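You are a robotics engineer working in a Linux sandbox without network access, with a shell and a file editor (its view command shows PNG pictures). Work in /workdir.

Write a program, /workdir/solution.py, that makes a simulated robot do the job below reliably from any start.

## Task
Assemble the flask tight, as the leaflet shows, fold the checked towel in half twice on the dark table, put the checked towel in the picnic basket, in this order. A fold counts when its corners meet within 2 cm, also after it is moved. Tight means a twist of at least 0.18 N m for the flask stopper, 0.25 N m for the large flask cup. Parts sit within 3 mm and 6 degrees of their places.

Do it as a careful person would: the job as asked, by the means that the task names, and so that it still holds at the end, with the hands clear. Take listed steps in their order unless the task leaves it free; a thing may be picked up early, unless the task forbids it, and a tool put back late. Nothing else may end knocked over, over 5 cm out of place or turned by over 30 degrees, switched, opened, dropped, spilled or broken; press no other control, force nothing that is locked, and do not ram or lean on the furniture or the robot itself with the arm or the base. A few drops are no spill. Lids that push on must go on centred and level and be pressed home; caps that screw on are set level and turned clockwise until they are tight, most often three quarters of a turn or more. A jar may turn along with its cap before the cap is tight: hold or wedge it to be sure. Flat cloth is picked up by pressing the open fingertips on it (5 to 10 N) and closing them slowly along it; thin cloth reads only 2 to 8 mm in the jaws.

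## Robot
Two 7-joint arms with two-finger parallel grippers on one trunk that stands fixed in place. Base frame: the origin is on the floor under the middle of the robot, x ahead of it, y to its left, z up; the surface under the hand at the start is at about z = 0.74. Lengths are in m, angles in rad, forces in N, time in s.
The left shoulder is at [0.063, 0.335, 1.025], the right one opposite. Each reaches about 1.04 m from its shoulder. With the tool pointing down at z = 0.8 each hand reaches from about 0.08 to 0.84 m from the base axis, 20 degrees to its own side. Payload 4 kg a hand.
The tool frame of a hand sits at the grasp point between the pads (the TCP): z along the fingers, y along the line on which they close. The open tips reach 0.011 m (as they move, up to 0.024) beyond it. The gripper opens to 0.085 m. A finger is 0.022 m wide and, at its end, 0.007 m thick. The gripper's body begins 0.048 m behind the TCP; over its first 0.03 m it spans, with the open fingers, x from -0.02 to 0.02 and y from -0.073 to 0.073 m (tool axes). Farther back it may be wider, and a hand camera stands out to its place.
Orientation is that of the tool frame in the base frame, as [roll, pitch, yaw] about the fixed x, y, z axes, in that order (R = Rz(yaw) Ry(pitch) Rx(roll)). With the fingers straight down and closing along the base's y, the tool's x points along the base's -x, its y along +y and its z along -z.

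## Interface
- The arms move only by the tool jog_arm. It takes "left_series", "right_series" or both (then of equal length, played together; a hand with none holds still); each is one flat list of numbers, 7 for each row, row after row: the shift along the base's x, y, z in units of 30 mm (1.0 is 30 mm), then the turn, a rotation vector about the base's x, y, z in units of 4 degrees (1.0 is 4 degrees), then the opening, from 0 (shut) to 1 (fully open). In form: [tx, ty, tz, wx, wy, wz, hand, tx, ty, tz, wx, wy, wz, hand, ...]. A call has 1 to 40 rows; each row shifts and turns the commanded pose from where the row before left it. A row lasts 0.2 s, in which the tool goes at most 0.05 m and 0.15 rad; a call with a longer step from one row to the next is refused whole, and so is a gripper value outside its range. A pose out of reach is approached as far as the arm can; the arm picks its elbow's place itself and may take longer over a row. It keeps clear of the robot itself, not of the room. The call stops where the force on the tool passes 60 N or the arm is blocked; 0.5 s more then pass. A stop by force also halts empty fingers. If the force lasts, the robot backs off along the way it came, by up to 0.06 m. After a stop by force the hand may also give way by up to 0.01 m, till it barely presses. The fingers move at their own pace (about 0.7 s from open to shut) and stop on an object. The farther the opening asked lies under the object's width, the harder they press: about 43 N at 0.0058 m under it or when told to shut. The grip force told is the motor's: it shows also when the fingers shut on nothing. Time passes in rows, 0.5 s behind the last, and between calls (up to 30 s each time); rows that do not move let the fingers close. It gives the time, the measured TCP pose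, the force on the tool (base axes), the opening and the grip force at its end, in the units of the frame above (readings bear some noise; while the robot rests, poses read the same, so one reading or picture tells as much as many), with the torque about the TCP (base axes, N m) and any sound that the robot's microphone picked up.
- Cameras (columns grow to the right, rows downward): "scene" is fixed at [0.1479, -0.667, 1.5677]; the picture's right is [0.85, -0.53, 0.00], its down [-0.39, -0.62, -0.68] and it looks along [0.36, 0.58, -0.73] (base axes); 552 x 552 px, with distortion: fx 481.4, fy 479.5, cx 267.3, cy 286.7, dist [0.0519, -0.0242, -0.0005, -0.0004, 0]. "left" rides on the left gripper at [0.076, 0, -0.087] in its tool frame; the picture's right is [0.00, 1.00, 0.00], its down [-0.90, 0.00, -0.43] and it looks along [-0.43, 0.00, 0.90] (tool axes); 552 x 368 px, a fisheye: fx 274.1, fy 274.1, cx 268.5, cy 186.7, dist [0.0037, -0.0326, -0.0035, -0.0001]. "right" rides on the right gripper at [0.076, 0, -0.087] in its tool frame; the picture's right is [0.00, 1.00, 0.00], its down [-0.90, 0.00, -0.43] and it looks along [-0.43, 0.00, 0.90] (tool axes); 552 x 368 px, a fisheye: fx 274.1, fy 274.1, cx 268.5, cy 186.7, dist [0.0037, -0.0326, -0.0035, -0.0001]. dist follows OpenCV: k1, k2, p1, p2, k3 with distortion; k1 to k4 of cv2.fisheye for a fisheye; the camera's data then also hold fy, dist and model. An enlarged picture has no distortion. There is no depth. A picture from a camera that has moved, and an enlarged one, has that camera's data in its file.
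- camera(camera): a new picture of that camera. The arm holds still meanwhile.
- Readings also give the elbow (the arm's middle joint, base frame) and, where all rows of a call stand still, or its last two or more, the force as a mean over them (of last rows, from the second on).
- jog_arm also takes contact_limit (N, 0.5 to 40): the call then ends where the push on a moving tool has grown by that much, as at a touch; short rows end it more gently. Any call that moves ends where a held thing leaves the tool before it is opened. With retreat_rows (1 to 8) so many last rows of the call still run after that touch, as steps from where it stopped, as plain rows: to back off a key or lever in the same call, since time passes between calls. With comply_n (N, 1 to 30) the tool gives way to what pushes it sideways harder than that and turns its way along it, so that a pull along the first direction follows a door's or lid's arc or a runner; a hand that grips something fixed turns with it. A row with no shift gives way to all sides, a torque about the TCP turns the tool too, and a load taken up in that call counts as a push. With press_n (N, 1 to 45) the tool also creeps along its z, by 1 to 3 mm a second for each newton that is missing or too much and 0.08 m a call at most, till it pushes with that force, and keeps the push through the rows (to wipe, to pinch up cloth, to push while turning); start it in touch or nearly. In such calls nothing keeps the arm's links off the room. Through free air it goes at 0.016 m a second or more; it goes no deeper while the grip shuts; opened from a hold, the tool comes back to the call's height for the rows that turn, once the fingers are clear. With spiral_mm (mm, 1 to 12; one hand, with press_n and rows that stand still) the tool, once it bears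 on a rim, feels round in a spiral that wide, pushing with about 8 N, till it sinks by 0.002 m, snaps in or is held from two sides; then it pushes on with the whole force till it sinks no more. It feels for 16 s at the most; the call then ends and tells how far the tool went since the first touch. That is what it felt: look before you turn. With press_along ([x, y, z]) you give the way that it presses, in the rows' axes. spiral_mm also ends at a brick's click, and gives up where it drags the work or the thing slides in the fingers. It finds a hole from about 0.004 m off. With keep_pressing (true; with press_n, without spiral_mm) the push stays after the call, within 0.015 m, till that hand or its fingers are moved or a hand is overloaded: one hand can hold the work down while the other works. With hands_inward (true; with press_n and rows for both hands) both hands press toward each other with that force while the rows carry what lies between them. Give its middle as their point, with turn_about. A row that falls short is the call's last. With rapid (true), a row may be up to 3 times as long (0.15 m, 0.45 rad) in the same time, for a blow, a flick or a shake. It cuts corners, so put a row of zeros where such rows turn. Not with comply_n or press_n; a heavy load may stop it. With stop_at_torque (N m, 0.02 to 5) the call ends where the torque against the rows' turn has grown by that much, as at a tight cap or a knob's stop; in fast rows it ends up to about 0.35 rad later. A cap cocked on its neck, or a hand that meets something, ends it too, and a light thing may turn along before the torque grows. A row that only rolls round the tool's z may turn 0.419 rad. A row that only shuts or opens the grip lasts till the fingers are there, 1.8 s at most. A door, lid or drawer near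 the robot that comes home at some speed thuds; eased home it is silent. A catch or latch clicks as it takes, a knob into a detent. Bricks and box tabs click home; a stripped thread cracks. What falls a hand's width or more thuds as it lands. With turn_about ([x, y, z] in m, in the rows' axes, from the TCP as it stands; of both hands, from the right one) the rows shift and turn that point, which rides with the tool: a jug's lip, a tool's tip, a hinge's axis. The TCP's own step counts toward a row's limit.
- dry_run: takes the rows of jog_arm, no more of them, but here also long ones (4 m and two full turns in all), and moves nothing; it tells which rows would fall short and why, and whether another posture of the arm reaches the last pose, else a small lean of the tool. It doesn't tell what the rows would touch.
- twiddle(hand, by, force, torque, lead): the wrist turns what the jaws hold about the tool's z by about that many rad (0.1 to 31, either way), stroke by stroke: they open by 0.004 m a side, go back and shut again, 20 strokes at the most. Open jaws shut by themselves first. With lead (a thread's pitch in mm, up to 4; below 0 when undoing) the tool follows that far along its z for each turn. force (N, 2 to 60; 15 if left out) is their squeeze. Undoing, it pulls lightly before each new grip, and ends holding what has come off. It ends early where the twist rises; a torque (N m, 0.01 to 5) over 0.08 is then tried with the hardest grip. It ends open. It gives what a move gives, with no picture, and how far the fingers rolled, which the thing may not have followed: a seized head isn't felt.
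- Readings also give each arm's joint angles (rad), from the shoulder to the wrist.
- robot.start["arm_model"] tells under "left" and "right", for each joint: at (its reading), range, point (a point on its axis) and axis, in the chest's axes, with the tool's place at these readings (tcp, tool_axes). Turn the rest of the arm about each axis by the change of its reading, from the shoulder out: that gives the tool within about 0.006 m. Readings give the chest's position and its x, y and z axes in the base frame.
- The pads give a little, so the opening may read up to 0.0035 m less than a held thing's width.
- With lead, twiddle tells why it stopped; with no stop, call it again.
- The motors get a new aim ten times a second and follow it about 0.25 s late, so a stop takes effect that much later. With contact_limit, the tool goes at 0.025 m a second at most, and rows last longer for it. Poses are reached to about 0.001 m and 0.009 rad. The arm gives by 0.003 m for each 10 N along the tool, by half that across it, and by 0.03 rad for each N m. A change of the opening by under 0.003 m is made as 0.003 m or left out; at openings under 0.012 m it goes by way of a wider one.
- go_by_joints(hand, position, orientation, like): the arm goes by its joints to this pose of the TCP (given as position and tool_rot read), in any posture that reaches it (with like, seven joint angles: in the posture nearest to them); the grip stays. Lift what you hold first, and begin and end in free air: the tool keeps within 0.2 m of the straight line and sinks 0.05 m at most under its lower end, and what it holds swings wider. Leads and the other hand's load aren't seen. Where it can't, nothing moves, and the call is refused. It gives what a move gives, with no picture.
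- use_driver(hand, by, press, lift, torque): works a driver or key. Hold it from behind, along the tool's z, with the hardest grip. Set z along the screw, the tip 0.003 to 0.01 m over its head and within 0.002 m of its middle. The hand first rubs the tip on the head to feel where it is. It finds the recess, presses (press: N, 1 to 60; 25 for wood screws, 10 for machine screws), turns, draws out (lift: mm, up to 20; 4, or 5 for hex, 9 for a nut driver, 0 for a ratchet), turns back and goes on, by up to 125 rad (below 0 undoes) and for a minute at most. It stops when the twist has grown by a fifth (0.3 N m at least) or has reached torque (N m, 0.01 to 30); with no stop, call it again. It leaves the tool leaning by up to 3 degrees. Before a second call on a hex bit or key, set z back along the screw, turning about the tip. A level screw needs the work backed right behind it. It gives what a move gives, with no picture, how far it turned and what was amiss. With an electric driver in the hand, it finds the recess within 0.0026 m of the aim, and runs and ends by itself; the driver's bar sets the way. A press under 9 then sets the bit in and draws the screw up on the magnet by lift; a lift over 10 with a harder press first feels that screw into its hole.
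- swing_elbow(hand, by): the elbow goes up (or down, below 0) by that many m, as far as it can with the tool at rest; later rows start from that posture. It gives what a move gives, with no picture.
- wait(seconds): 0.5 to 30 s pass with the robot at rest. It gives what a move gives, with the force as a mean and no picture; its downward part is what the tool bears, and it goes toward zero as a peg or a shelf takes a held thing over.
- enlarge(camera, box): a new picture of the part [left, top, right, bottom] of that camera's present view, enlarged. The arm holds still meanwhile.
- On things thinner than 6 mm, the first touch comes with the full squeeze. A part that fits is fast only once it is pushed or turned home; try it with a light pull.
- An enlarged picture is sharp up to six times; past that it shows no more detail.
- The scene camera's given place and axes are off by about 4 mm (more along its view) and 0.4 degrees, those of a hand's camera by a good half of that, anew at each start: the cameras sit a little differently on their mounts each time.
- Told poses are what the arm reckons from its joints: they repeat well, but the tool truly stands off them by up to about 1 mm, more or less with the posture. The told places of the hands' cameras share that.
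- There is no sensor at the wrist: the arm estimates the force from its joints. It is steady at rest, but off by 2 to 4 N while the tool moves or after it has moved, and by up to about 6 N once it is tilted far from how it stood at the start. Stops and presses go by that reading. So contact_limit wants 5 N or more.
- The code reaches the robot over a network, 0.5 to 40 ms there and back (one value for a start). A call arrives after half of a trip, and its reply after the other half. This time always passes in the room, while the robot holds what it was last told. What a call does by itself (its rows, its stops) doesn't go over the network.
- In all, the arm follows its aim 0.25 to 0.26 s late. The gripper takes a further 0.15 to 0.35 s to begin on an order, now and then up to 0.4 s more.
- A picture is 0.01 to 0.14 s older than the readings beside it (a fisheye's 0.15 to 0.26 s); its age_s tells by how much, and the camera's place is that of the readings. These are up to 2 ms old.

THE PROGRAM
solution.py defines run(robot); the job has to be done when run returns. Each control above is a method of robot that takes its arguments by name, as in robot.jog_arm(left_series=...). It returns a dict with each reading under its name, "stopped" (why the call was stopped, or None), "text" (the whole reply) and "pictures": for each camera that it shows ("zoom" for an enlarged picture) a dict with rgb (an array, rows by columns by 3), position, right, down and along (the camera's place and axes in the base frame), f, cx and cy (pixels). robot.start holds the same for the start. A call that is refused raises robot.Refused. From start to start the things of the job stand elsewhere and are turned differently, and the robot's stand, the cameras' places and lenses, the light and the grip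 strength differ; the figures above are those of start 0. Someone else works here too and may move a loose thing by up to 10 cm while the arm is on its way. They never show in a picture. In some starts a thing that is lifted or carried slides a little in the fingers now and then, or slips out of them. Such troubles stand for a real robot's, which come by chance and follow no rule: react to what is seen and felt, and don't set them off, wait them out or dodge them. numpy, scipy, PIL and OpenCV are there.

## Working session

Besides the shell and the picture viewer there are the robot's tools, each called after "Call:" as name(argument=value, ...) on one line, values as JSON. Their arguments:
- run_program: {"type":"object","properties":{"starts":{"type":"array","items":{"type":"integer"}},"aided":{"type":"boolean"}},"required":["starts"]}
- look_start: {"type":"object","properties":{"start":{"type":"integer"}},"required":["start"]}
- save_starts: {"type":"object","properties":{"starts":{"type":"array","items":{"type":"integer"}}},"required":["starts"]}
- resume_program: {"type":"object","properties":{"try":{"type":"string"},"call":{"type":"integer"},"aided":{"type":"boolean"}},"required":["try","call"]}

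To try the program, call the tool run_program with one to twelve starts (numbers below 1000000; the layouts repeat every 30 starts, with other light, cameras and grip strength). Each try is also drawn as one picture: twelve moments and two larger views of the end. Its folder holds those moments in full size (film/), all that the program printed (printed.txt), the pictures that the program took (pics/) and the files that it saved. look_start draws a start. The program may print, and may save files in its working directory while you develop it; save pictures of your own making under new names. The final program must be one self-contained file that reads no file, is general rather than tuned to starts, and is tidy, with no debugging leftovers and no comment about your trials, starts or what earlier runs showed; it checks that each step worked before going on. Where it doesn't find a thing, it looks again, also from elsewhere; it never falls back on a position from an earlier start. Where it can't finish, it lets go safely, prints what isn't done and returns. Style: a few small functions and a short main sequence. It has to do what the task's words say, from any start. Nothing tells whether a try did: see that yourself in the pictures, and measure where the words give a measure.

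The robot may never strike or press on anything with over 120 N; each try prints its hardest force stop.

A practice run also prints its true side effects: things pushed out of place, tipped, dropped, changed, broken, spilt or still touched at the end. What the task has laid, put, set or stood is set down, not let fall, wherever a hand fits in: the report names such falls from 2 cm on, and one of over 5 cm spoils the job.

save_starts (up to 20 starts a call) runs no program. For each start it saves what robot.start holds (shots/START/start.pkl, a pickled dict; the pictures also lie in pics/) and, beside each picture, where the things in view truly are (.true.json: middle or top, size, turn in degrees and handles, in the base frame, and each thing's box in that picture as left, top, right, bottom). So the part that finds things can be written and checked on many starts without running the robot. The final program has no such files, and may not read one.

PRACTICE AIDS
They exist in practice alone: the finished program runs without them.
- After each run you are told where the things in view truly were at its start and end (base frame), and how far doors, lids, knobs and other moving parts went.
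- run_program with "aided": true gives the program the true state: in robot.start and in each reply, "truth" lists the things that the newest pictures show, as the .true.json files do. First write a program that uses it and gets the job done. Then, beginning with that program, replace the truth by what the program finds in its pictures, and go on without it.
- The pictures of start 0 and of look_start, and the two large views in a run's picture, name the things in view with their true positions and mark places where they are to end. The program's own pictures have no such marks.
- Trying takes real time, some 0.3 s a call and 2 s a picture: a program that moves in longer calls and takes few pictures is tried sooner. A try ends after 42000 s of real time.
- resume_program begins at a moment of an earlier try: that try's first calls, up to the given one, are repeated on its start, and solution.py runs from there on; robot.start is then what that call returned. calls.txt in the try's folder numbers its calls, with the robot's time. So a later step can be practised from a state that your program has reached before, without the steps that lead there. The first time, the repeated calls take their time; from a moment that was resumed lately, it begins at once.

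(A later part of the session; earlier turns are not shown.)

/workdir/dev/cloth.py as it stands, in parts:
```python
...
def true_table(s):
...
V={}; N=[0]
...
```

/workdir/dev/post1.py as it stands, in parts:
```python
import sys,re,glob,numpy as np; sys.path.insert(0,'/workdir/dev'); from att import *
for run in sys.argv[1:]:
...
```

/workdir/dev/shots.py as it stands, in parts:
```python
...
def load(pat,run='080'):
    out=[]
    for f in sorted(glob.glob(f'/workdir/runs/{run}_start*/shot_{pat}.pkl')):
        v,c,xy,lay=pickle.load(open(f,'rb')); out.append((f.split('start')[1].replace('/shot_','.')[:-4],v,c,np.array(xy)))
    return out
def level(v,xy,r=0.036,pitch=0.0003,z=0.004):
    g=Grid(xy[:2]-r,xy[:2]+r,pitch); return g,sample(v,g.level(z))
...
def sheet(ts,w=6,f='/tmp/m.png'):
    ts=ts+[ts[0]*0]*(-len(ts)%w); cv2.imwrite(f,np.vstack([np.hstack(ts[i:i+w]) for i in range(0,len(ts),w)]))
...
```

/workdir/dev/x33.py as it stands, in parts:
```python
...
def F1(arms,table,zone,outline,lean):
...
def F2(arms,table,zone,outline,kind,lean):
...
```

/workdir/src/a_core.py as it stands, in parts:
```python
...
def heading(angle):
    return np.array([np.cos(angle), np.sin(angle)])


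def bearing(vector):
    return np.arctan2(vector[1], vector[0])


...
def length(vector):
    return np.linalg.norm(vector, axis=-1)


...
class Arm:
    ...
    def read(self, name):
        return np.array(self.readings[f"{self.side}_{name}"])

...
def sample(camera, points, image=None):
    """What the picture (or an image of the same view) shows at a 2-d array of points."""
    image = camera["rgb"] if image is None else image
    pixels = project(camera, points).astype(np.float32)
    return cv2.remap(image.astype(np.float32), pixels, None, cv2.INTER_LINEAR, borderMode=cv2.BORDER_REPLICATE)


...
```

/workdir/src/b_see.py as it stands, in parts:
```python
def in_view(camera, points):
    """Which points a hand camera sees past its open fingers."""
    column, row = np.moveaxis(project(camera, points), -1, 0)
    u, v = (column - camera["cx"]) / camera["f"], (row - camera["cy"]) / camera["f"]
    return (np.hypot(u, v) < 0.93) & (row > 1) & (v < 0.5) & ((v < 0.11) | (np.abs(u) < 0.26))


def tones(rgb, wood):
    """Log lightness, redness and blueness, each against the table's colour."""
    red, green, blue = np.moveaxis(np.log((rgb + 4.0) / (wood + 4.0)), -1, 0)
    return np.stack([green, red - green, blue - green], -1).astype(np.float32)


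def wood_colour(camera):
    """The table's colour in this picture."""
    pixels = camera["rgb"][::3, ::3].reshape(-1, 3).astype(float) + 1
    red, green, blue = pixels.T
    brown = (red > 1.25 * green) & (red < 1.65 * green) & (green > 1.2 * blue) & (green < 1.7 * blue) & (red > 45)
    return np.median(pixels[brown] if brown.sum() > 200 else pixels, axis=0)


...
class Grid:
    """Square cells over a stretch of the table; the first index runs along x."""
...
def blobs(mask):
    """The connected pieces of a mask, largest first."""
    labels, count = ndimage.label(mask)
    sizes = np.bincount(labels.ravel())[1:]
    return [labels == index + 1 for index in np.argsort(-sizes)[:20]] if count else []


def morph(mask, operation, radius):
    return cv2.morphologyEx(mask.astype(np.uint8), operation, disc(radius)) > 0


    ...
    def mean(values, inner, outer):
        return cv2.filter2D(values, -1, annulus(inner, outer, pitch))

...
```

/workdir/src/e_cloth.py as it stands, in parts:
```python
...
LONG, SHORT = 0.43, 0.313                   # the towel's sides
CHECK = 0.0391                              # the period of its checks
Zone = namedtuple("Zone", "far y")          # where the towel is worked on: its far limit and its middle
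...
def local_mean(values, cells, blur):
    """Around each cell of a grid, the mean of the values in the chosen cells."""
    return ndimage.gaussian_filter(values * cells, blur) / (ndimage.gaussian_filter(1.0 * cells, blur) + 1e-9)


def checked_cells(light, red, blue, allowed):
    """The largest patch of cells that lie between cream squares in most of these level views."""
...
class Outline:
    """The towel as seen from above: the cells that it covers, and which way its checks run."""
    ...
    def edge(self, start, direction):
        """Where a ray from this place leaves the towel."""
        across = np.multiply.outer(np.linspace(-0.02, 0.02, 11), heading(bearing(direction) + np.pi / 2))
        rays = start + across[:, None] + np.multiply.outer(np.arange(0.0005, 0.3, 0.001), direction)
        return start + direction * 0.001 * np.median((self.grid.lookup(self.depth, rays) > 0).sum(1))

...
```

View /tmp/m.png

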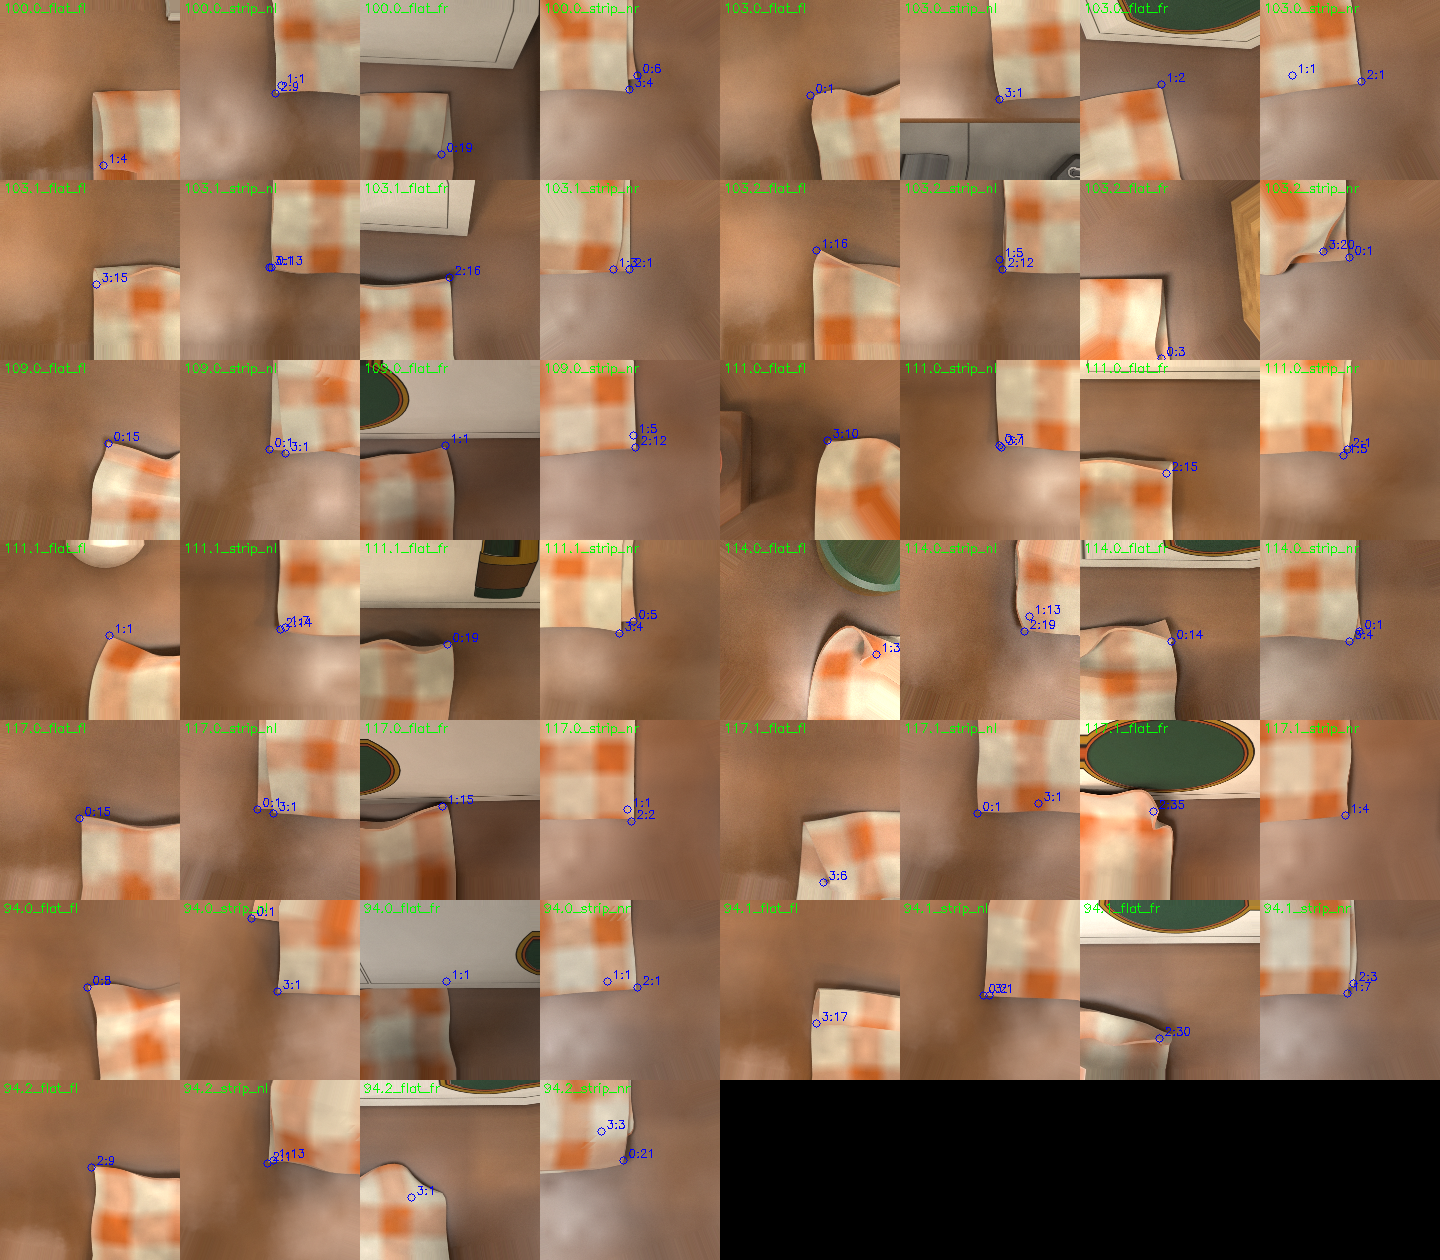

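```bash
cd /workdir && cat > dev/sights.py <<'EOF'
import sys,glob,pickle,re,numpy as np,cv2
for f in ('a_core','b_see','c_table','d_flask','e_cloth','f_towel'): exec(open(f'/workdir/src/{f}.py').read())
for f in ('layouts','cloth'): exec(open(f'/workdir/dev/{f}.py').read())
def log(*a): pass
np.set_printoptions(precision=1,suppress=True,linewidth=200)
def events(run):
    """(start, attempt, kind, sight number) of the sights that came just before F1, F2, the pack and the end"""
    for d in sorted(glob.glob(f'/workdir/runs/{run}_start*')):
        n=k=None; results=0; seen=set()
        for l in open(d+'/log.txt'):
            if l.startswith('ATTEMPT'): k=int(l.split()[1]); results=0
            m=re.match(r'SIGHT (\d+)',l)
            if m: n=int(m[1])
            if l.startswith('FLAT'): yield d,k,'flat',n
            if l.startswith('RESULT') and results<3: yield d,k,('strip','packet','basket')[results],n; results+=1
def sight(d,n):
    views,c,lay,zone=pickle.load(open(f'{d}/sight{n}.pkl','rb')); table,_=true_table(lay); return views,c,table,Zone(*zone)
EOF
cat > /tmp/t.py <<'EOF'
import sys; sys.path.insert(0,'/workdir/dev')
from sights import *
def stripe(o,checks,xy,d):
    w=np.exp(-(length(o.grid.xy-xy)/0.04)**2); z=(checks*w*np.exp(2j*np.pi/CHECK*((o.grid.xy-xy)@d))).sum()/(w*o.mask).sum()
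    return np.angle(z)/2/np.pi*CHECK
for d,k,kind,n in events('080'):
    if kind not in('flat','strip'): continue
    views,c,table,zone=sight(d,n)
    if c is None: continue
    o=Outline(views,table,zone); P=o.grid.level(0.003); seen=np.array([in_view(v,P) for v in views])
    red=np.ma.array([tones(sample(v,P),wood_colour(v))[...,1] for v in views],mask=~seen).mean(0).filled(0); checks=(red-red[o.mask].mean())*(o.depth>0.004)
    tag=d[-3:]+'.%d'%k
    if kind=='flat':
        idx=np.argsort(c[:,0])[:2]; idx=idx[np.argsort(-c[idx,1])]; out=[]
        for side,i in zip((o.left,-o.left),idx):
            m=o.edge(o.centre+0.17*side,-o.ahead)+SHORT/2*o.ahead; out+=[(m-c[i,:2])@o.ahead-SHORT/2,stripe(o,checks,m,o.ahead)]
        m=o.edge(o.centre,-o.ahead)+SHORT/2*o.ahead
        out=1000*np.array(out); print(tag,kind,idx,'aim',out[::2],'stripe',out[1::2],'mid %.1f'%(1000*stripe(o,checks,m,o.ahead)),'stripe from truth',out[::2]+out[1::2],'skew %.1f'%np.degrees(bearing(o.ahead)),'hem-front',1000*(c[idx,0]-table.front))
    else:
        m=np.mean([o.edge(o.centre+0.04*o.ahead,e) for e in (o.left,-o.left)],0); off=(m-c[:,:2].mean(0))@o.left; s=[stripe(o,checks,m+a*o.ahead,o.left) for a in (0.02,-0.09)]
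        print(tag,kind,'aim %.1f'%(1000*off),'stripe',1000*np.array(s),'from truth',1000*(off+np.array(s)),'size',1000*o.size)
EOF
python3 /tmp/t.py
```

```text
100.0 flat [2 3] aim [0.5 1.9] stripe [ -8.8 -10.7] mid -9.3 stripe from truth [-8.3 -8.9] skew 0.8 hem-front [19. 28.]
100.0 strip aim 2.3 stripe [6.  7.7] from truth [ 8.2 10. ] size [160. 438.]
103.0 flat [3 2] aim [-11.4   4.3] stripe [-14.4  -9.6] mid 8.6 stripe from truth [-25.7  -5.4] skew 5.2 hem-front [ 8. -4.]
103.0 strip aim 4.1 stripe [-12.5  16.8] from truth [-8.4 20.9] size [194.2 461.7]
103.1 flat [0 1] aim [ 6.8 -0.5] stripe [1.9 7.3] mid 7.1 stripe from truth [8.7 6.8] skew 0.9 hem-front [-15.   0.]
103.1 strip aim -0.7 stripe [-9.6 -9. ] from truth [-10.3  -9.7] size [160. 440.]
103.2 flat [2 3] aim [ 4.  -6.2] stripe [-11.5  -7.4] mid -11.5 stripe from truth [ -7.5 -13.6] skew 2.1 hem-front [ 0. 29.]
103.2 strip aim 0.1 stripe [5.6 6.1] from truth [5.7 6.2] size [159.3 444.7]
109.0 flat [3 2] aim [3.3 1.4] stripe [-10.5  -9.4] mid -13.2 stripe from truth [-7.2 -8. ] skew -2.0 hem-front [27.  6.]
109.0 strip aim 4.5 stripe [-8.  -8.9] from truth [-3.4 -4.4] size [162.3 434.5]
111.0 flat [0 1] aim [3.4 0.2] stripe [5.1 6.8] mid 5.3 stripe from truth [8.5 7. ] skew 2.0 hem-front [ 9. 28.]
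111.0 strip aim 1.0 stripe [-8.4 -7.6] from truth [-7.4 -6.6] size [161.1 438.4]
111.1 flat [2 3] aim [ 0.4 -3.7] stripe [-8.9 -5.1] mid -7.7 stripe from truth [-8.5 -8.8] skew -1.1 hem-front [51. 48.]
111.1 strip aim 3.7 stripe [5.4 6.3] from truth [ 9.1 10. ] size [160.7 442.2]
114.0 flat [2 3] aim [2.2 3.6] stripe [-9.8 -9.6] mid -8.9 stripe from truth [-7.6 -6.1] skew -2.4 hem-front [70. 50.]
114.0 strip aim 6.1 stripe [8.  7.6] from truth [14.1 13.7] size [157.4 448. ]
117.0 flat [3 2] aim [-1.9  5.9] stripe [ -6.9 -14. ] mid -4.6 stripe from truth [-8.8 -8.1] skew 1.4 hem-front [12. 24.]
117.0 strip aim -2.5 stripe [-7.7 -7.9] from truth [-10.2 -10.3] size [158.8 436. ]
117.1 flat [0 1] aim [4.7 3.4] stripe [2.2 4.8] mid 3.9 stripe from truth [6.9 8.2] skew -0.8 hem-front [39. 33.]
117.1 strip aim 1.9 stripe [-2.8  1.2] from truth [-0.9  3.1] size [180.6 452.4]
t94.0 flat [3 2] aim [-4.1  4.3] stripe [-19.1  -9.8] mid -10.6 stripe from truth [-23.2  -5.5] skew 5.9 hem-front [39. 63.]
t94.0 strip aim -0.5 stripe [-11.9 -15.4] from truth [-12.4 -15.9] size [172. 442.]
t94.1 flat [0 1] aim [6. 0.] stripe [4.7 5.5] mid 5.8 stripe from truth [10.7  5.5] skew 0.0 hem-front [51. 75.]
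t94.1 strip aim -2.3 stripe [-10.3  -8.6] from truth [-12.6 -10.9] size [163.2 432.3]
t94.2 flat [1 0] aim [-0.9  0.8] stripe [7.5 4.5] mid 4.6 stripe from truth [6.6 5.2] skew -0.6 hem-front [31. 33.]
t94.2 strip aim -5.6 stripe [5.8 6.7] from truth [0.2 1.1] size [159.  440.1]
```

```bash
cd /workdir && cat > /tmp/t.py <<'EOF'
import sys; sys.path.insert(0,'/workdir/dev')
from sights import *
T=[]
for d,k,kind,n in events('080'):
    if kind not in('packet','basket'): continue
    views,c,table,zone=sight(d,n); o=Outline(views,table,zone); print(d[-3:],k,kind,1000*o.size,'%.2f'%(o.area/o.size.prod()),len(views))
    if kind=='basket':
        g=o.grid; P=g.level(0.003); i,j=((o.centre-g.low)/g.pitch).astype(int)
        for v in views:
            im=sample(v,P)[...,::-1].astype(np.uint8); im[o.mask&~morph(o.mask,cv2.MORPH_ERODE,1)]=(0,255,0); im=np.pad(im,((100,100),(100,100),(0,0)))[i+10:i+190,j+30:j+170][::-1,::-1]; T.append(cv2.resize(im,None,fx=1.25,fy=1.25))
T+=[T[0]*0]*(-len(T)%8); cv2.imwrite('/tmp/m.png',np.vstack([np.hstack(T[i:i+8]) for i in range(0,len(T),8)]))
EOF
python3 /tmp/t.py; sed -n 1,231p src/c_table.py
```

```text
100 0 packet [223.  160.4] 0.95 4
100 0 basket [214.3 178.1] 0.87 2
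103 1 packet [218.4 164.3] 0.95 4
103 1 basket [216.9 161.7] 0.89 2
103 2 packet [225.4 163.6] 0.92 4
103 2 basket [212.4 163.8] 0.89 2
109 0 packet [220.9 162.1] 0.94 4
109 0 basket [254.9 174.4] 0.78 2
111 0 packet [223.5 168. ] 0.92 4
111 0 basket [250. 168.] 0.87 2
111 1 packet [225.1 164. ] 0.95 4
111 1 basket [256. 180.] 0.92 2
114 0 packet [223.8 164.5] 0.93 4
114 0 basket [231.9 161.2] 0.92 2
t94 1 packet [222.7 161.1] 0.95 4
t94 1 basket [258.8 164.7] 0.86 2
t94 2 packet [235.  166.6] 0.94 4


# ---------------------------------------------------------------- the table

# tilt: from upright, or None if that is not known; toward: the bearing to which a tilted thing's top points
Thing = namedtuple("Thing", "xy part tilt toward", defaults=(0, 0))
BASKET = (0.29, 0.205, 0.055)               # its length, width and height


def thing_axis(thing):
    """A thing's part, its place, and its axis as seen from above."""
    return thing.part, thing.xy, np.sin(thing.tilt or 0) * heading(thing.toward)


def front_edge(views, about, ys):
    """Where the table's near edge runs, given roughly that and the ys of its bare cells."""
    grid = Grid((about - 0.03, np.percentile(ys, 20)), (about + 0.03, np.percentile(ys, 80)), 0.002)
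    woodiness = np.median(blend(views, grid.level(0)) @ [1, 3, 0], 1)
    return grid.xy[np.argmax(np.gradient(ndimage.gaussian_filter1d(woodiness, 1))), 0, 0]


class Table:
    """What stands where: the top's edges, leaflets, low clutter, and loose things as upright cylinders."""

    def __init__(self, views):
        self.grid = grid = Grid((0.1, -1.1), (1.05, 0.95), 0.005)
        points, x = grid.level(0), grid.xy[..., 0]
        seen = np.array([in_view(view, points) for view in views])
        light, red, blue = np.moveaxis([tones(sample(view, points), wood_colour(view)) for view in views], -1, 0)
        wood = seen & (np.abs(light + 0.05) < 0.45) & (np.abs(red + 0.04) < 0.11) & (np.abs(blue - 0.04) < 0.12)
        grey = seen & (red < -0.17) & (blue > 0.12)
        self.bare = morph(wood.sum(0) > 0.25 * seen.sum(0), cv2.MORPH_OPEN, 1)
        top = blobs(morph(self.bare, cv2.MORPH_OPEN, 3))[0]
        self.front, self.back = front_edge(views, np.percentile(x[top], 0.2), grid.xy[top][:, 1]), np.percentile(x[top], 99.8)
        self.top = hull(blobs(morph(self.bare, cv2.MORPH_OPEN, 1))[0])
        paper = (grey.sum(0) > 0.5 * seen.sum(0)) & ~self.bare & (x > self.front) & (x < self.back - 0.01)
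        self.tall, self.walls, self.basket = np.zeros(grid.shape, bool), np.zeros(grid.shape, bool), None
        for sheet in blobs(morph(morph(paper, cv2.MORPH_CLOSE, 1), cv2.MORPH_OPEN, 3)):
            if sheet.sum() > 150 and x[sheet].max() > self.back - 0.1 and x[sheet].min() > self.front + 0.15:
                self.tall |= hull(sheet)
        self.to_tall, self.things = self.distances(self.tall), {}
        self.parts = {part.name: part for part in (FLASK, *PARTS)}
        edges = blend(views, Grid(grid.low, grid.xy[-1, -1] + 0.001, grid.pitch / 2).level(0.005), edginess)[::2, ::2, 0]
        busy = (edges > np.median(edges[top]) + 0.9) & (x > self.front + 0.015) & (x < self.back - 0.025)
        self.set_clutter(morph(ndimage.binary_fill_holes(busy), cv2.MORPH_ERODE, 1))

    def distances(self, mask):
        return ndimage.distance_transform_edt(~mask) * self.grid.pitch

    def set_clutter(self, mask):
        self.clutter, self.to_clutter = mask, self.distances(mask | self.tall)

    def set_basket(self, basket):
        """Note where the basket stands; its walls count as clutter."""
        others, self.basket = self.clutter & ~self.walls, basket
        self.walls = self.in_basket(self.grid.xy) & ~self.in_basket(self.grid.xy, 0.012)
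        self.set_clutter(others | self.walls)

    def in_basket(self, xy, inset=0.0):
        centre, angle = self.basket
        offsets = (xy - centre) @ np.transpose([heading(angle), heading(angle + np.pi / 2)])
        return np.all(np.abs(offsets) < np.divide(BASKET[:2], 2) - inset, -1)

    def wipe(self, xy, radius):
        """Strike a loose thing's own traces from the clutter."""
        away = length(self.grid.xy - xy)
        labels, _ = ndimage.label(self.clutter)
        for label in set(labels[away < radius]) - {0}:
            trace = labels == label
            self.set_clutter(self.clutter & ~(trace if away[trace].max() < radius + 0.06 else away < radius + 0.025))

    def holds(self, xy):
        """Whether a thing could stand at these places."""
        return ((self.grid.lookup(1.0 * self.top, xy) > 0.5) & (xy[..., 0] > self.front + 0.01) & (xy[..., 0] < self.back - 0.01)
                & (self.grid.lookup(self.to_tall, xy) > 0.01))

    def apart(self, xy, but=()):
        """How far these places lie from the nearest loose thing's middle."""
        return np.min([np.ones(np.shape(xy)[:-1])] + [length(xy - thing.xy) for name, thing in self.things.items()
                                                      if name not in but], 0)

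    def room(self, centres, radii, but=(), slack=0):
        """The least gap between these balls and everything that stands on the table, give or take the slack."""
        xy, height = centres[..., :2], centres[..., 2] - TABLE
        foot = xy - np.multiply.outer(height.clip(0, 0.29), [0.24, 0])        # leaflets lean back
        sides = [(self.grid.lookup(self.to_tall, foot), 0.29), (self.back + 0.03 - xy[..., 0], 9),
                 (self.grid.lookup(self.to_clutter, xy) - slack, 0.075)]
        for part, middle, axis in (thing_axis(thing) for name, thing in self.things.items() if name not in but):
            along = np.clip((xy - middle) @ axis, -part.height / 2, part.height / 2)
            sides.append((length(xy - middle - np.multiply.outer(along, axis)) - part.radius - slack,
                          max(part.height * (1 - length(axis)), 2 * part.radius * length(axis))))
        gaps = [np.hypot(np.maximum(across, 0), np.maximum(height - top, 0)) for across, top in sides]
        return (np.min(gaps, 0) - radii).min(-1)

    def spots(self, name, near, apart):
        """Free places for a loose thing, best first: so far from the others, and near this place."""
        xy = self.grid.xy[::3, ::3].reshape(-1, 2)
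        xy = xy[(xy[:, 0] > self.front + 0.07) & (xy[:, 0] < self.back - 0.05) & self.holds(xy - [0, 0.1])
                & (self.grid.lookup(self.to_clutter, xy) > 0.055)]
        gap = self.apart(xy, [name])
        order = np.argsort(0.1 * length(xy - near) - np.minimum(gap, apart))
        return xy[order][gap[order] > 0.07]


def hand_balls(position, attitude, width, load=None):
    """Balls that cover the hand and its load."""
    pad = width / 2
    paired = [(0, pad + 0.004, 0.008, 0.012), (0, pad + 0.012, -0.018, 0.015), (0, 0.052, -0.058, 0.022),
              (0.076, 0.02, -0.1, 0.03)]
    balls = paired + [(x, -y, z, radius) for x, y, z, radius in paired]
    balls = np.array(balls + [(0, 0, -z, 0.045) for z in (0.1, 0.15, 0.2, 0.25, 0.31)])
    centres, radii = position + balls[:, :3] @ tool_axes(attitude).T, balls[:, 3]
    if load:
        radius = load.part.radius
        centres, radii = np.vstack([centres, position - UP * (load.hang - radius / 2)]), np.append(radii, radius)
    return centres, radii


def hand_room(table, poses, width, load=None, but=(), slack=0):
    return min(table.room(*hand_balls(*pose, width, load), but, slack) for pose in poses)


def draw_in(arm, position, attitude):
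    """The place nearest to this one, at its height, that the arm reaches in this attitude."""
    outward = np.append(heading(bearing(position - 0.31 * tool_axes(attitude)[:, 2] - arm.shoulder)), 0)
    for shift in sorted(np.arange(-0.3, 0.15, 0.01), key=abs):
        if arm.reaches(position + shift * outward, attitude, 0.008):
            return position + shift * outward
    return position


def travel(arm, table, position, attitude, pause=0):
    """Go up, across and down to a pose, clear of everything on the way; a load is kept as low as that allows."""
    def clear_height(place, held):
        def merit(height):
            pose = draw_in(arm, at(place, height), held), held
            return min(hand_room(table, [pose], arm.width, arm.load, slack=0.025 if arm.load else 0.1), 0.02)

        return max(np.arange(floor, max(floor + 0.01, 0.5), 0.02), key=lambda height: merit(height) - 0.001 * height)

    ends = arm.aim[2] - TABLE, position[2] - TABLE
    floor = max(min(ends), 0.025 + arm.load.hang) if arm.load else max(ends)
    across = [(arm.aim, arm.attitude)] + arm.line([*position[:2], arm.aim[2]], attitude, 0.035)
    heights = ndimage.maximum_filter1d([clear_height(*pose) for pose in across], 3 if arm.load else 999)
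    route = [(draw_in(arm, at(place, height), held), held) for (place, held), height in zip(across, heights)]
    poses = []
    for pose in route + [(position, attitude)]:
        poses += arm.line(*pose, step=0.036 if arm.load else 0.045, start=poses[-1] if poses else None)
    if not play({arm: poses + poses[-1:] * pause}):
        raise Mishap(f"the {arm.side} arm was stopped on its way")


def best_attitude(arm, table, poses_of, width, pitches=(0,), but=(), yaws=np.arange(-3.6, 3.6, 0.15)):
    """(room, attitude) in which the arm reaches all positions of poses_of(attitude) with the most room."""
    choices = []
    for pitch in pitches:
        for yaw in yaws:
            attitude = np.array([yaw, pitch, 0])
            poses = [(position, attitude) for position in poses_of(attitude)]
            if all(arm.reaches(*pose) for pose in poses):
                room = hand_room(table, poses, width, but=but)
                twist = abs(yaw - bearing(poses[0][0] - arm.shoulder))
                choices.append((min(room, 0.025) - 0.002 * twist - 0.03 * abs(pitch), room, attitude))
    return max(choices, key=lambda choice: choice[0])[1:] if choices else (-1, None)


def rest_pose(arm):
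    return np.array([0.42, 1.45 * arm.shoulder[1], 1.12]), np.array([0, 0.1, 0])


def elbow_astray(arm):
    return abs(arm.read("joint angles")[2]) > 0.3


def rest(arm, table):
    """Park the arm high up on its own side, with its elbow up."""
    if length(arm.aim - rest_pose(arm)[0]) > 0.001:
        travel(arm, table, *rest_pose(arm))
    if elbow_astray(arm):
        arm.swing(*rest_pose(arm))


def rest_both(arms, table):
    for arm in arms:
        rest(arm, table)


def get_ready(arms):
    """Bring both arms from any start to their resting places."""
    play({arm: arm.line([0.42, arm.aim[1], 1.15]) for arm in arms})
    for arm in arms:
        arm.swing(*rest_pose(arm))


def survey(arms):
    """Hand pictures of the whole table, in three rows."""
    views = []
    for x, pitch, order in [(0.64, 0.5, 1), (0.5, 0.35, -1), (0.43, -0.15, 1)]:
        for sideways in [(0.6, -0.2), (0.4, -0.4), (0.2, -0.6), (0.0, -0.75)][::order]:
            paths = {arm: arm.line([x, y, 1.08], (0, pitch, 0)) for arm, y in zip(arms, sideways)}
            play({arm: poses + poses[-1:] * 3 for arm, poses in paths.items()})
            views += [arm.picture() for arm in arms]
    for index, arm in enumerate(arms):
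        arm.wood = np.median([wood_colour(view) for view in views[index::2]], 0)
    return views


def find_basket(views):
    """The middle of the wicker basket and the bearing of its long side, or None."""
    grid = Grid((0.15, -1.15), (0.95, 0.15), 0.003)
    yellow = -blend(views, grid.level(BASKET[2]))[..., 1:].sum(-1)
    pieces = blobs(morph(cv2.GaussianBlur(yellow, (0, 0), 1.5) > 0.12, cv2.MORPH_OPEN, 8))
    if not pieces:
        return None

    def walls(pose, outset):
        ahead, left = heading(pose[2]), heading(pose[2] + np.pi / 2)
        corners = [pose[:2] + a * (BASKET[0] / 2 + outset) * ahead + b * (BASKET[1] / 2 + outset) * left
                   for a, b in ((1, 1), (1, -1), (-1, -1), (-1, 1), (1, 1))]
        return grid.lookup(yellow, np.linspace(corners[:-1], corners[1:], 40)[3:-3]).mean(0)

    def contrast(pose):
        return walls(pose, -0.005) - walls(pose, 0.005)

    box = grid.places(cv2.boxPoints(cv2.minAreaRect(cv2.findNonZero(pieces[0].astype(np.uint8)))))
    long = max(box[1] - box[0], box[2] - box[1], key=length)
    rough = np.append(box.mean(0), bearing(long * np.sign(long[0])))
    pose = optimize.minimize(lambda pose: -contrast(pose).sum(), rough, method="Nelder-Mead", options={
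        "initial_simplex": rough + np.vstack([np.zeros(3), np.diag([0.005, 0.005, 0.03])])}).x
    log("basket", rough, pose, contrast(pose))
    return (pose[:2], pose[2]) if np.sort(contrast(pose))[1] > 0.05 else None
```

View /tmp/m.png

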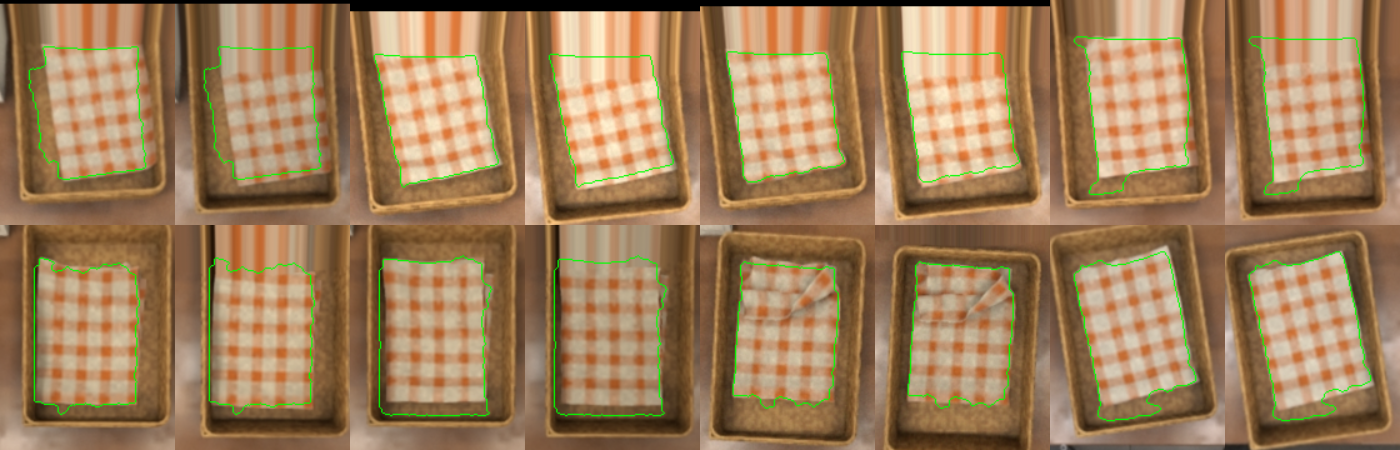

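```bash
cd /workdir && cat > /tmp/t.py <<'EOF'
import sys; sys.path.insert(0,'/workdir/dev')
from sights import *
from shots import load,tile,sheet
def cut_out(image,depth,doubt):
    seeds=np.uint8(np.select([depth>doubt,depth>0,depth>-doubt],[cv2.GC_FGD,cv2.GC_PR_FGD,cv2.GC_PR_BGD],cv2.GC_BGD))
    cv2.setRNGSeed(0)
    return blobs(morph(cv2.grabCut(np.uint8(np.clip(image,0,255)),seeds,None,None,None,3,cv2.GC_INIT_WITH_MASK)[0]%2,cv2.MORPH_OPEN,2))[0]
def rect(view,xy):
    g=Grid(xy-0.15,xy+0.15,0.001); im=sample(view,g.level(0.006))
    r,gr,b=np.moveaxis(cv2.GaussianBlur(im,(0,0),1)+4,-1,0)
    red=np.log(r/gr); wave=sum(np.abs(ndimage.gaussian_filter((red-ndimage.gaussian_filter(red,15))*np.exp(2j*np.pi/CHECK*g.xy@heading(a)),14))**2 for a in np.arange(12)*np.pi/12)
    return g,im,red,wave
S=load('*_m'); T=[]
for n,v,c,xy in S:
    g=Grid(xy-0.15,xy+0.15,0.002); im=sample(v,g.level(0.006)); t=np.log(cv2.GaussianBlur(im,(0,0),0.7)+4); red=t[...,0]-t[...,1]; blue=t[...,2]-t[...,1]
    T.append(cv2.resize(np.uint8(np.clip(np.dstack([(red+0.1)*300]*3),0,255))[::-1,::-1],None,fx=1.2,fy=1.2)); T.append(cv2.resize(np.uint8(np.clip(np.dstack([(blue+red+0.4)*400]*3),0,255))[::-1,::-1],None,fx=1.2,fy=1.2))
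sheet(T[:24],8)
EOF
python3 /tmp/t.py
```

```text
Traceback (most recent call last):
  File "/tmp/t.py", line 17, in <module>
    sheet(T[:24],8)
    ~~~~~^^^^^^^^^^
  File "/workdir/dev/shots.py", line 20, in sheet
    ts=ts+[ts[0]*0]*(-len(ts)%w); cv2.imwrite(f,np.vstack([np.hstack(ts[i:i+w]) for i in range(0,len(ts),w)]))
                                                           ~~~~~~~~~^^^^^^^^^^^
ValueError: all the input array dimensions except for the concatenation axis must match exactly, but along dimension 0, the array at index 0 has size 181 and the array at index 2 has size 180
```

View /tmp/m.png

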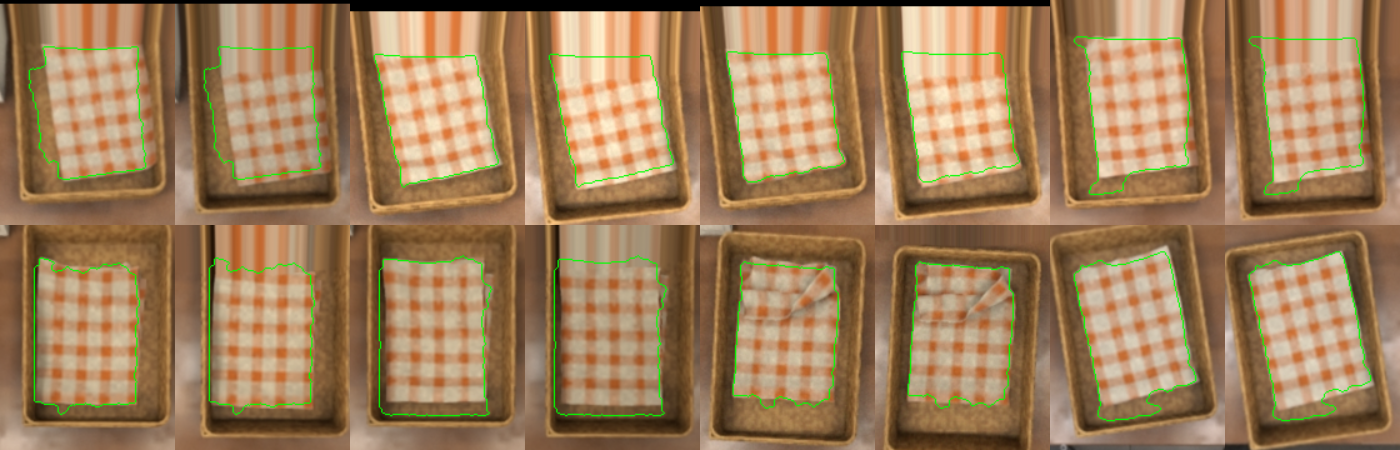

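```bash
cd /workdir && cat > /tmp/t.py <<'EOF'
import sys; sys.path.insert(0,'/workdir/dev')
from sights import *
def cut_out(image,depth,inner,outer):
    seeds=np.uint8(np.select([depth>inner,depth>0,depth>-outer],[cv2.GC_FGD,cv2.GC_PR_FGD,cv2.GC_PR_BGD],cv2.GC_BGD))
    cv2.setRNGSeed(0)
    return ndimage.binary_fill_holes(blobs(morph(cv2.grabCut(np.uint8(np.clip(image,0,255)),seeds,None,None,None,3,cv2.GC_INIT_WITH_MASK)[0]%2,cv2.MORPH_OPEN,2))[0])
old=towel_cells
def towel_cells(light,red,blue,on_table):
    wicker = morph(np.ma.median(red + blue, 0).filled(0) < -0.25, cv2.MORPH_OPEN, 5)
    foreign = morph(wicker, cv2.MORPH_DILATE, 2) | light.mask.all(0)
    core = checked_cells(light, red, blue, on_table & ~foreign); V['core']=core
    im=np.dstack([128+k*np.ma.median(t,0).filled(0) for t,k in ((light,60),(red,200),(blue,200))]); V['im']=im
    return cut_out(im,ndimage.distance_transform_edt(core)-ndimage.distance_transform_edt(~core),0,14)
T=[]
for d,k,kind,n in events('080'):
    if kind not in('packet','basket'): continue
    views,c,table,zone=sight(d,n); t0=_t.time(); o=Outline(views,table,zone); print(d[-3:],k,kind,1000*o.size,'%.2f'%(o.area/o.size.prod()),len(views),round(_t.time()-t0,1))
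    g=o.grid; P=g.level(0.003); i,j=((o.centre-g.low)/g.pitch).astype(int)
    im=np.clip(V['im'],0,255).astype(np.uint8); im[V['core']&~morph(V['core'],cv2.MORPH_ERODE,1)]=(255,255,255); im[o.mask&~morph(o.mask,cv2.MORPH_ERODE,1)]=(0,0,0); im=np.pad(im,((100,100),(100,100),(0,0)))[i+20:i+180,j+30:j+170][::-1,::-1]; T.append(cv2.resize(im,None,fx=1.5,fy=1.5))
T+=[T[0]*0]*(-len(T)%6); cv2.imwrite('/tmp/m.png',np.vstack([np.hstack(T[i:i+6]) for i in range(0,len(T),6)]))
EOF
python3 /tmp/t.py
```

```text
Traceback (most recent call last):
  File "/tmp/t.py", line 17, in <module>
    views,c,table,zone=sight(d,n); t0=_t.time(); o=Outline(views,table,zone); print(d[-3:],k,kind,1000*o.size,'%.2f'%(o.area/o.size.prod()),len(views),round(_t.time()-t0,1))
                                      ^^
NameError: name '_t' is not defined. Did you mean: 'at'?
```

View /tmp/m.png

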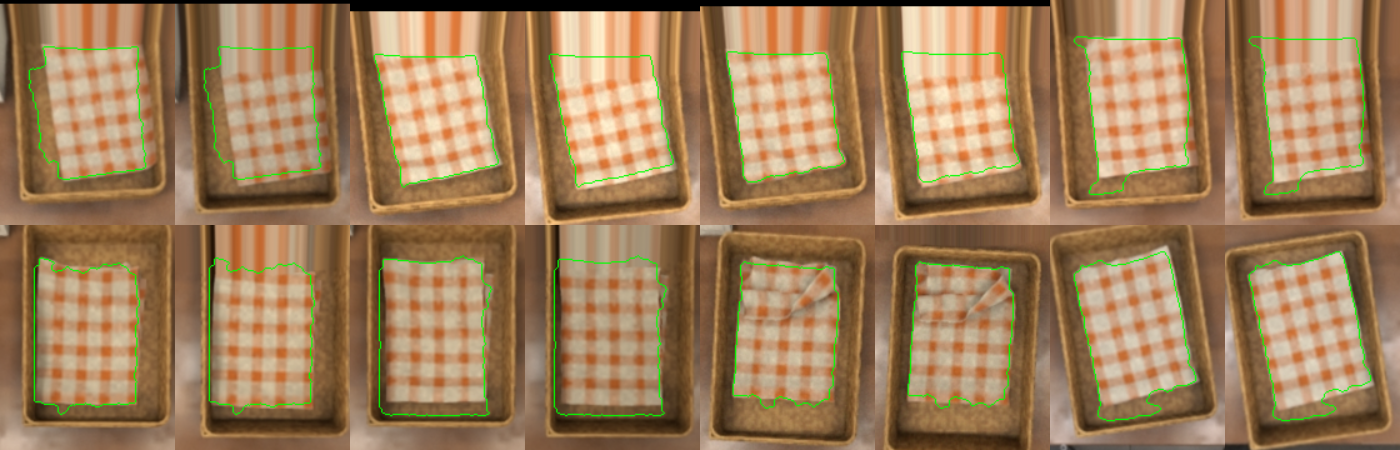

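```bash
cd /workdir && echo "import time as _t" >> dev/sights.py && python3 /tmp/t.py
```

```text
Traceback (most recent call last):
  File "/tmp/t.py", line 17, in <module>
    views,c,table,zone=sight(d,n); t0=_t.time(); o=Outline(views,table,zone); print(d[-3:],k,kind,1000*o.size,'%.2f'%(o.area/o.size.prod()),len(views),round(_t.time()-t0,1))
                                      ^^
NameError: name '_t' is not defined. Did you mean: 'at'?
```

```bash
cd /workdir && sed -i 's|^from sights import \*|exec(open("/workdir/dev/sights.py").read())|' /tmp/t.py && python3 /tmp/t.py
```

```text
100 0 packet [224.4 164.7] 0.93 4 0.6
100 0 basket [218.9 150.4] 0.91 2 0.5
103 1 packet [225.4 163.8] 0.94 4 0.5
103 1 basket [219.7 166.7] 0.89 2 0.5
103 2 packet [230.9 161.1] 0.93 4 0.5
103 2 basket [217.4 166.5] 0.89 2 0.5
109 0 packet [222.1 160.6] 0.94 4 0.5
109 0 basket [225.1 159.8] 0.91 2 0.5
111 0 packet [229.1 162.9] 0.92 4 0.5
111 0 basket [221.8 169. ] 0.93 2 0.5
111 1 packet [229.4 167.3] 0.93 4 0.5
111 1 basket [230. 174.] 0.93 2 0.5
114 0 packet [227.9 164. ] 0.93 4 0.5
114 0 basket [221.2 163. ] 0.95 2 0.5
t94 1 packet [223.8 164.8] 0.95 4 0.5
t94 1 basket [223.2 159.7] 0.96 2 0.5
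t94 2 packet [237.6 168.8] 0.93 4 0.5
```

View /tmp/m.png

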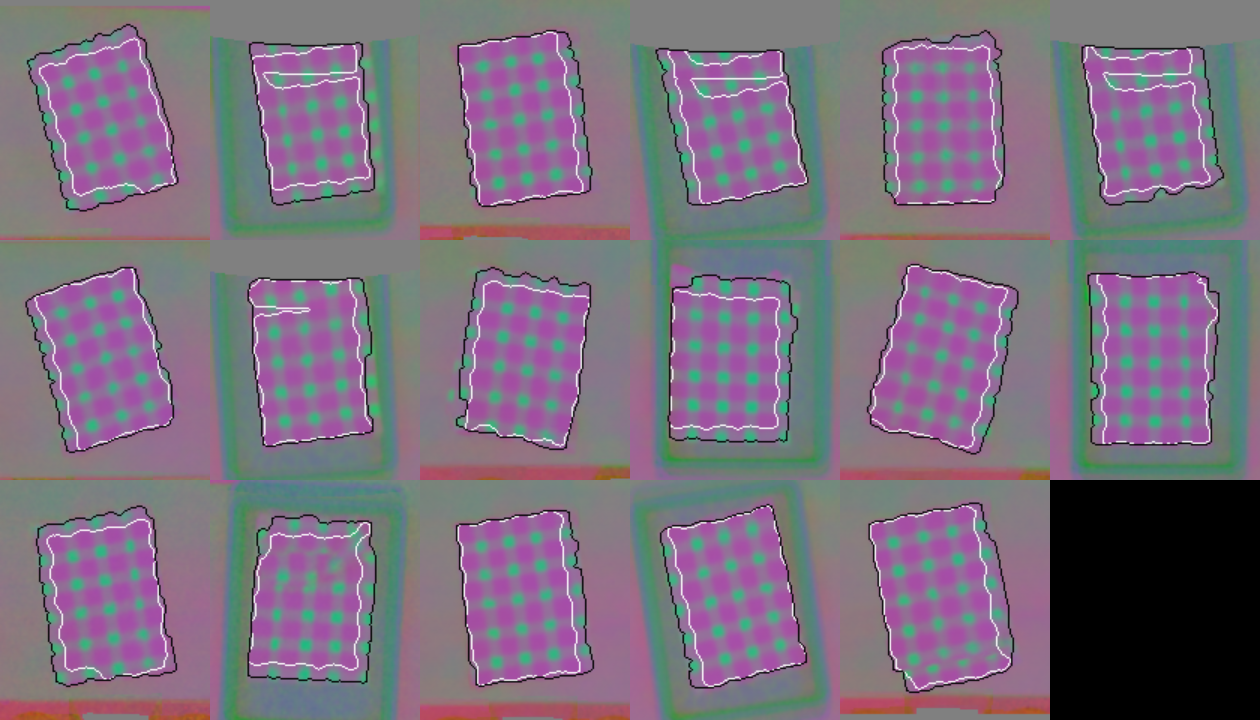

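```bash
cd /workdir && cat > /tmp/t.py <<'EOF'
exec(open("/workdir/dev/sights.py").read())
def towel_cells(light, red, blue, on_table):
    wicker = morph(np.ma.median(red + blue, 0).filled(0) < -0.25, cv2.MORPH_OPEN, 5)
    foreign = morph(wicker, cv2.MORPH_DILATE, 2) | light.mask.all(0)
    core = checked_cells(light, red, blue, on_table & ~foreign)
    outside = light.mask.all(0) | wicker | ~morph(core, cv2.MORPH_DILATE, 13)
    blend = cv2.GaussianBlur(np.ma.median(light + W[0] * red + W[1] * blue, 0).filled(-1), (0, 0), 0.7)
    wood = local_mean(blend, ~morph(core, cv2.MORPH_DILATE, 11), 12)
    bright = blend > np.maximum(wood + 0.2, (wood + local_mean(blend, core, 12)) / 2)
    inside = blobs(morph(core | bright & ~outside, cv2.MORPH_ERODE, 1))[0]
    image = cv2.merge([np.uint8(np.clip(100 + 120 * blend, 0, 255))] * 3); V['im']=image
    cells = cv2.watershed(image, np.int32(np.where(inside, 2, outside))) == 2
    return ndimage.binary_fill_holes(blobs(morph(morph(cells, cv2.MORPH_CLOSE, 2), cv2.MORPH_OPEN, 1))[0])
T=[]
for W in ((1.5,1),(2,1),(1.5,0.5)):
 for d,k,kind,n in events('080'):
    if kind not in('basket',): continue
    views,c,table,zone=sight(d,n); o=Outline(views,table,zone); print(np.round(1000*o.size),'%.2f'%(o.area/o.size.prod()),end=' ')
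    g=o.grid; i,j=((o.centre-g.low)/g.pitch).astype(int)
    im=V['im'].copy(); im[o.mask&~morph(o.mask,cv2.MORPH_ERODE,1)]=(0,0,255); im=np.pad(im,((100,100),(100,100),(0,0)))[i+20:i+180,j+30:j+170][::-1,::-1]; T.append(cv2.resize(im,None,fx=1.25,fy=1.25))
 print()
T+=[T[0]*0]*(-len(T)%8); cv2.imwrite('/tmp/m.png',np.vstack([np.hstack(T[i:i+8]) for i in range(0,len(T),8)]))
EOF
python3 /tmp/t.py
```

```text
[222. 161.] 0.89 [220. 168.] 0.88 [215. 163.] 0.91 [235. 174.] 0.87 [226. 167.] 0.94 [234. 174.] 0.93 [224. 162.] 0.93 [235. 159.] 0.95 
[220. 162.] 0.90 [220. 167.] 0.87 [215. 163.] 0.91 [236. 173.] 0.87 [225. 168.] 0.95 [235. 174.] 0.93 [223. 162.] 0.95 [237. 158.] 0.94 
[221. 182.] 0.87 [219. 187.] 0.85 [215. 170.] 0.88 [234. 172.] 0.86 [224. 169.] 0.94 [235. 174.] 0.93 [223. 162.] 0.94 [235. 159.] 0.94 
```

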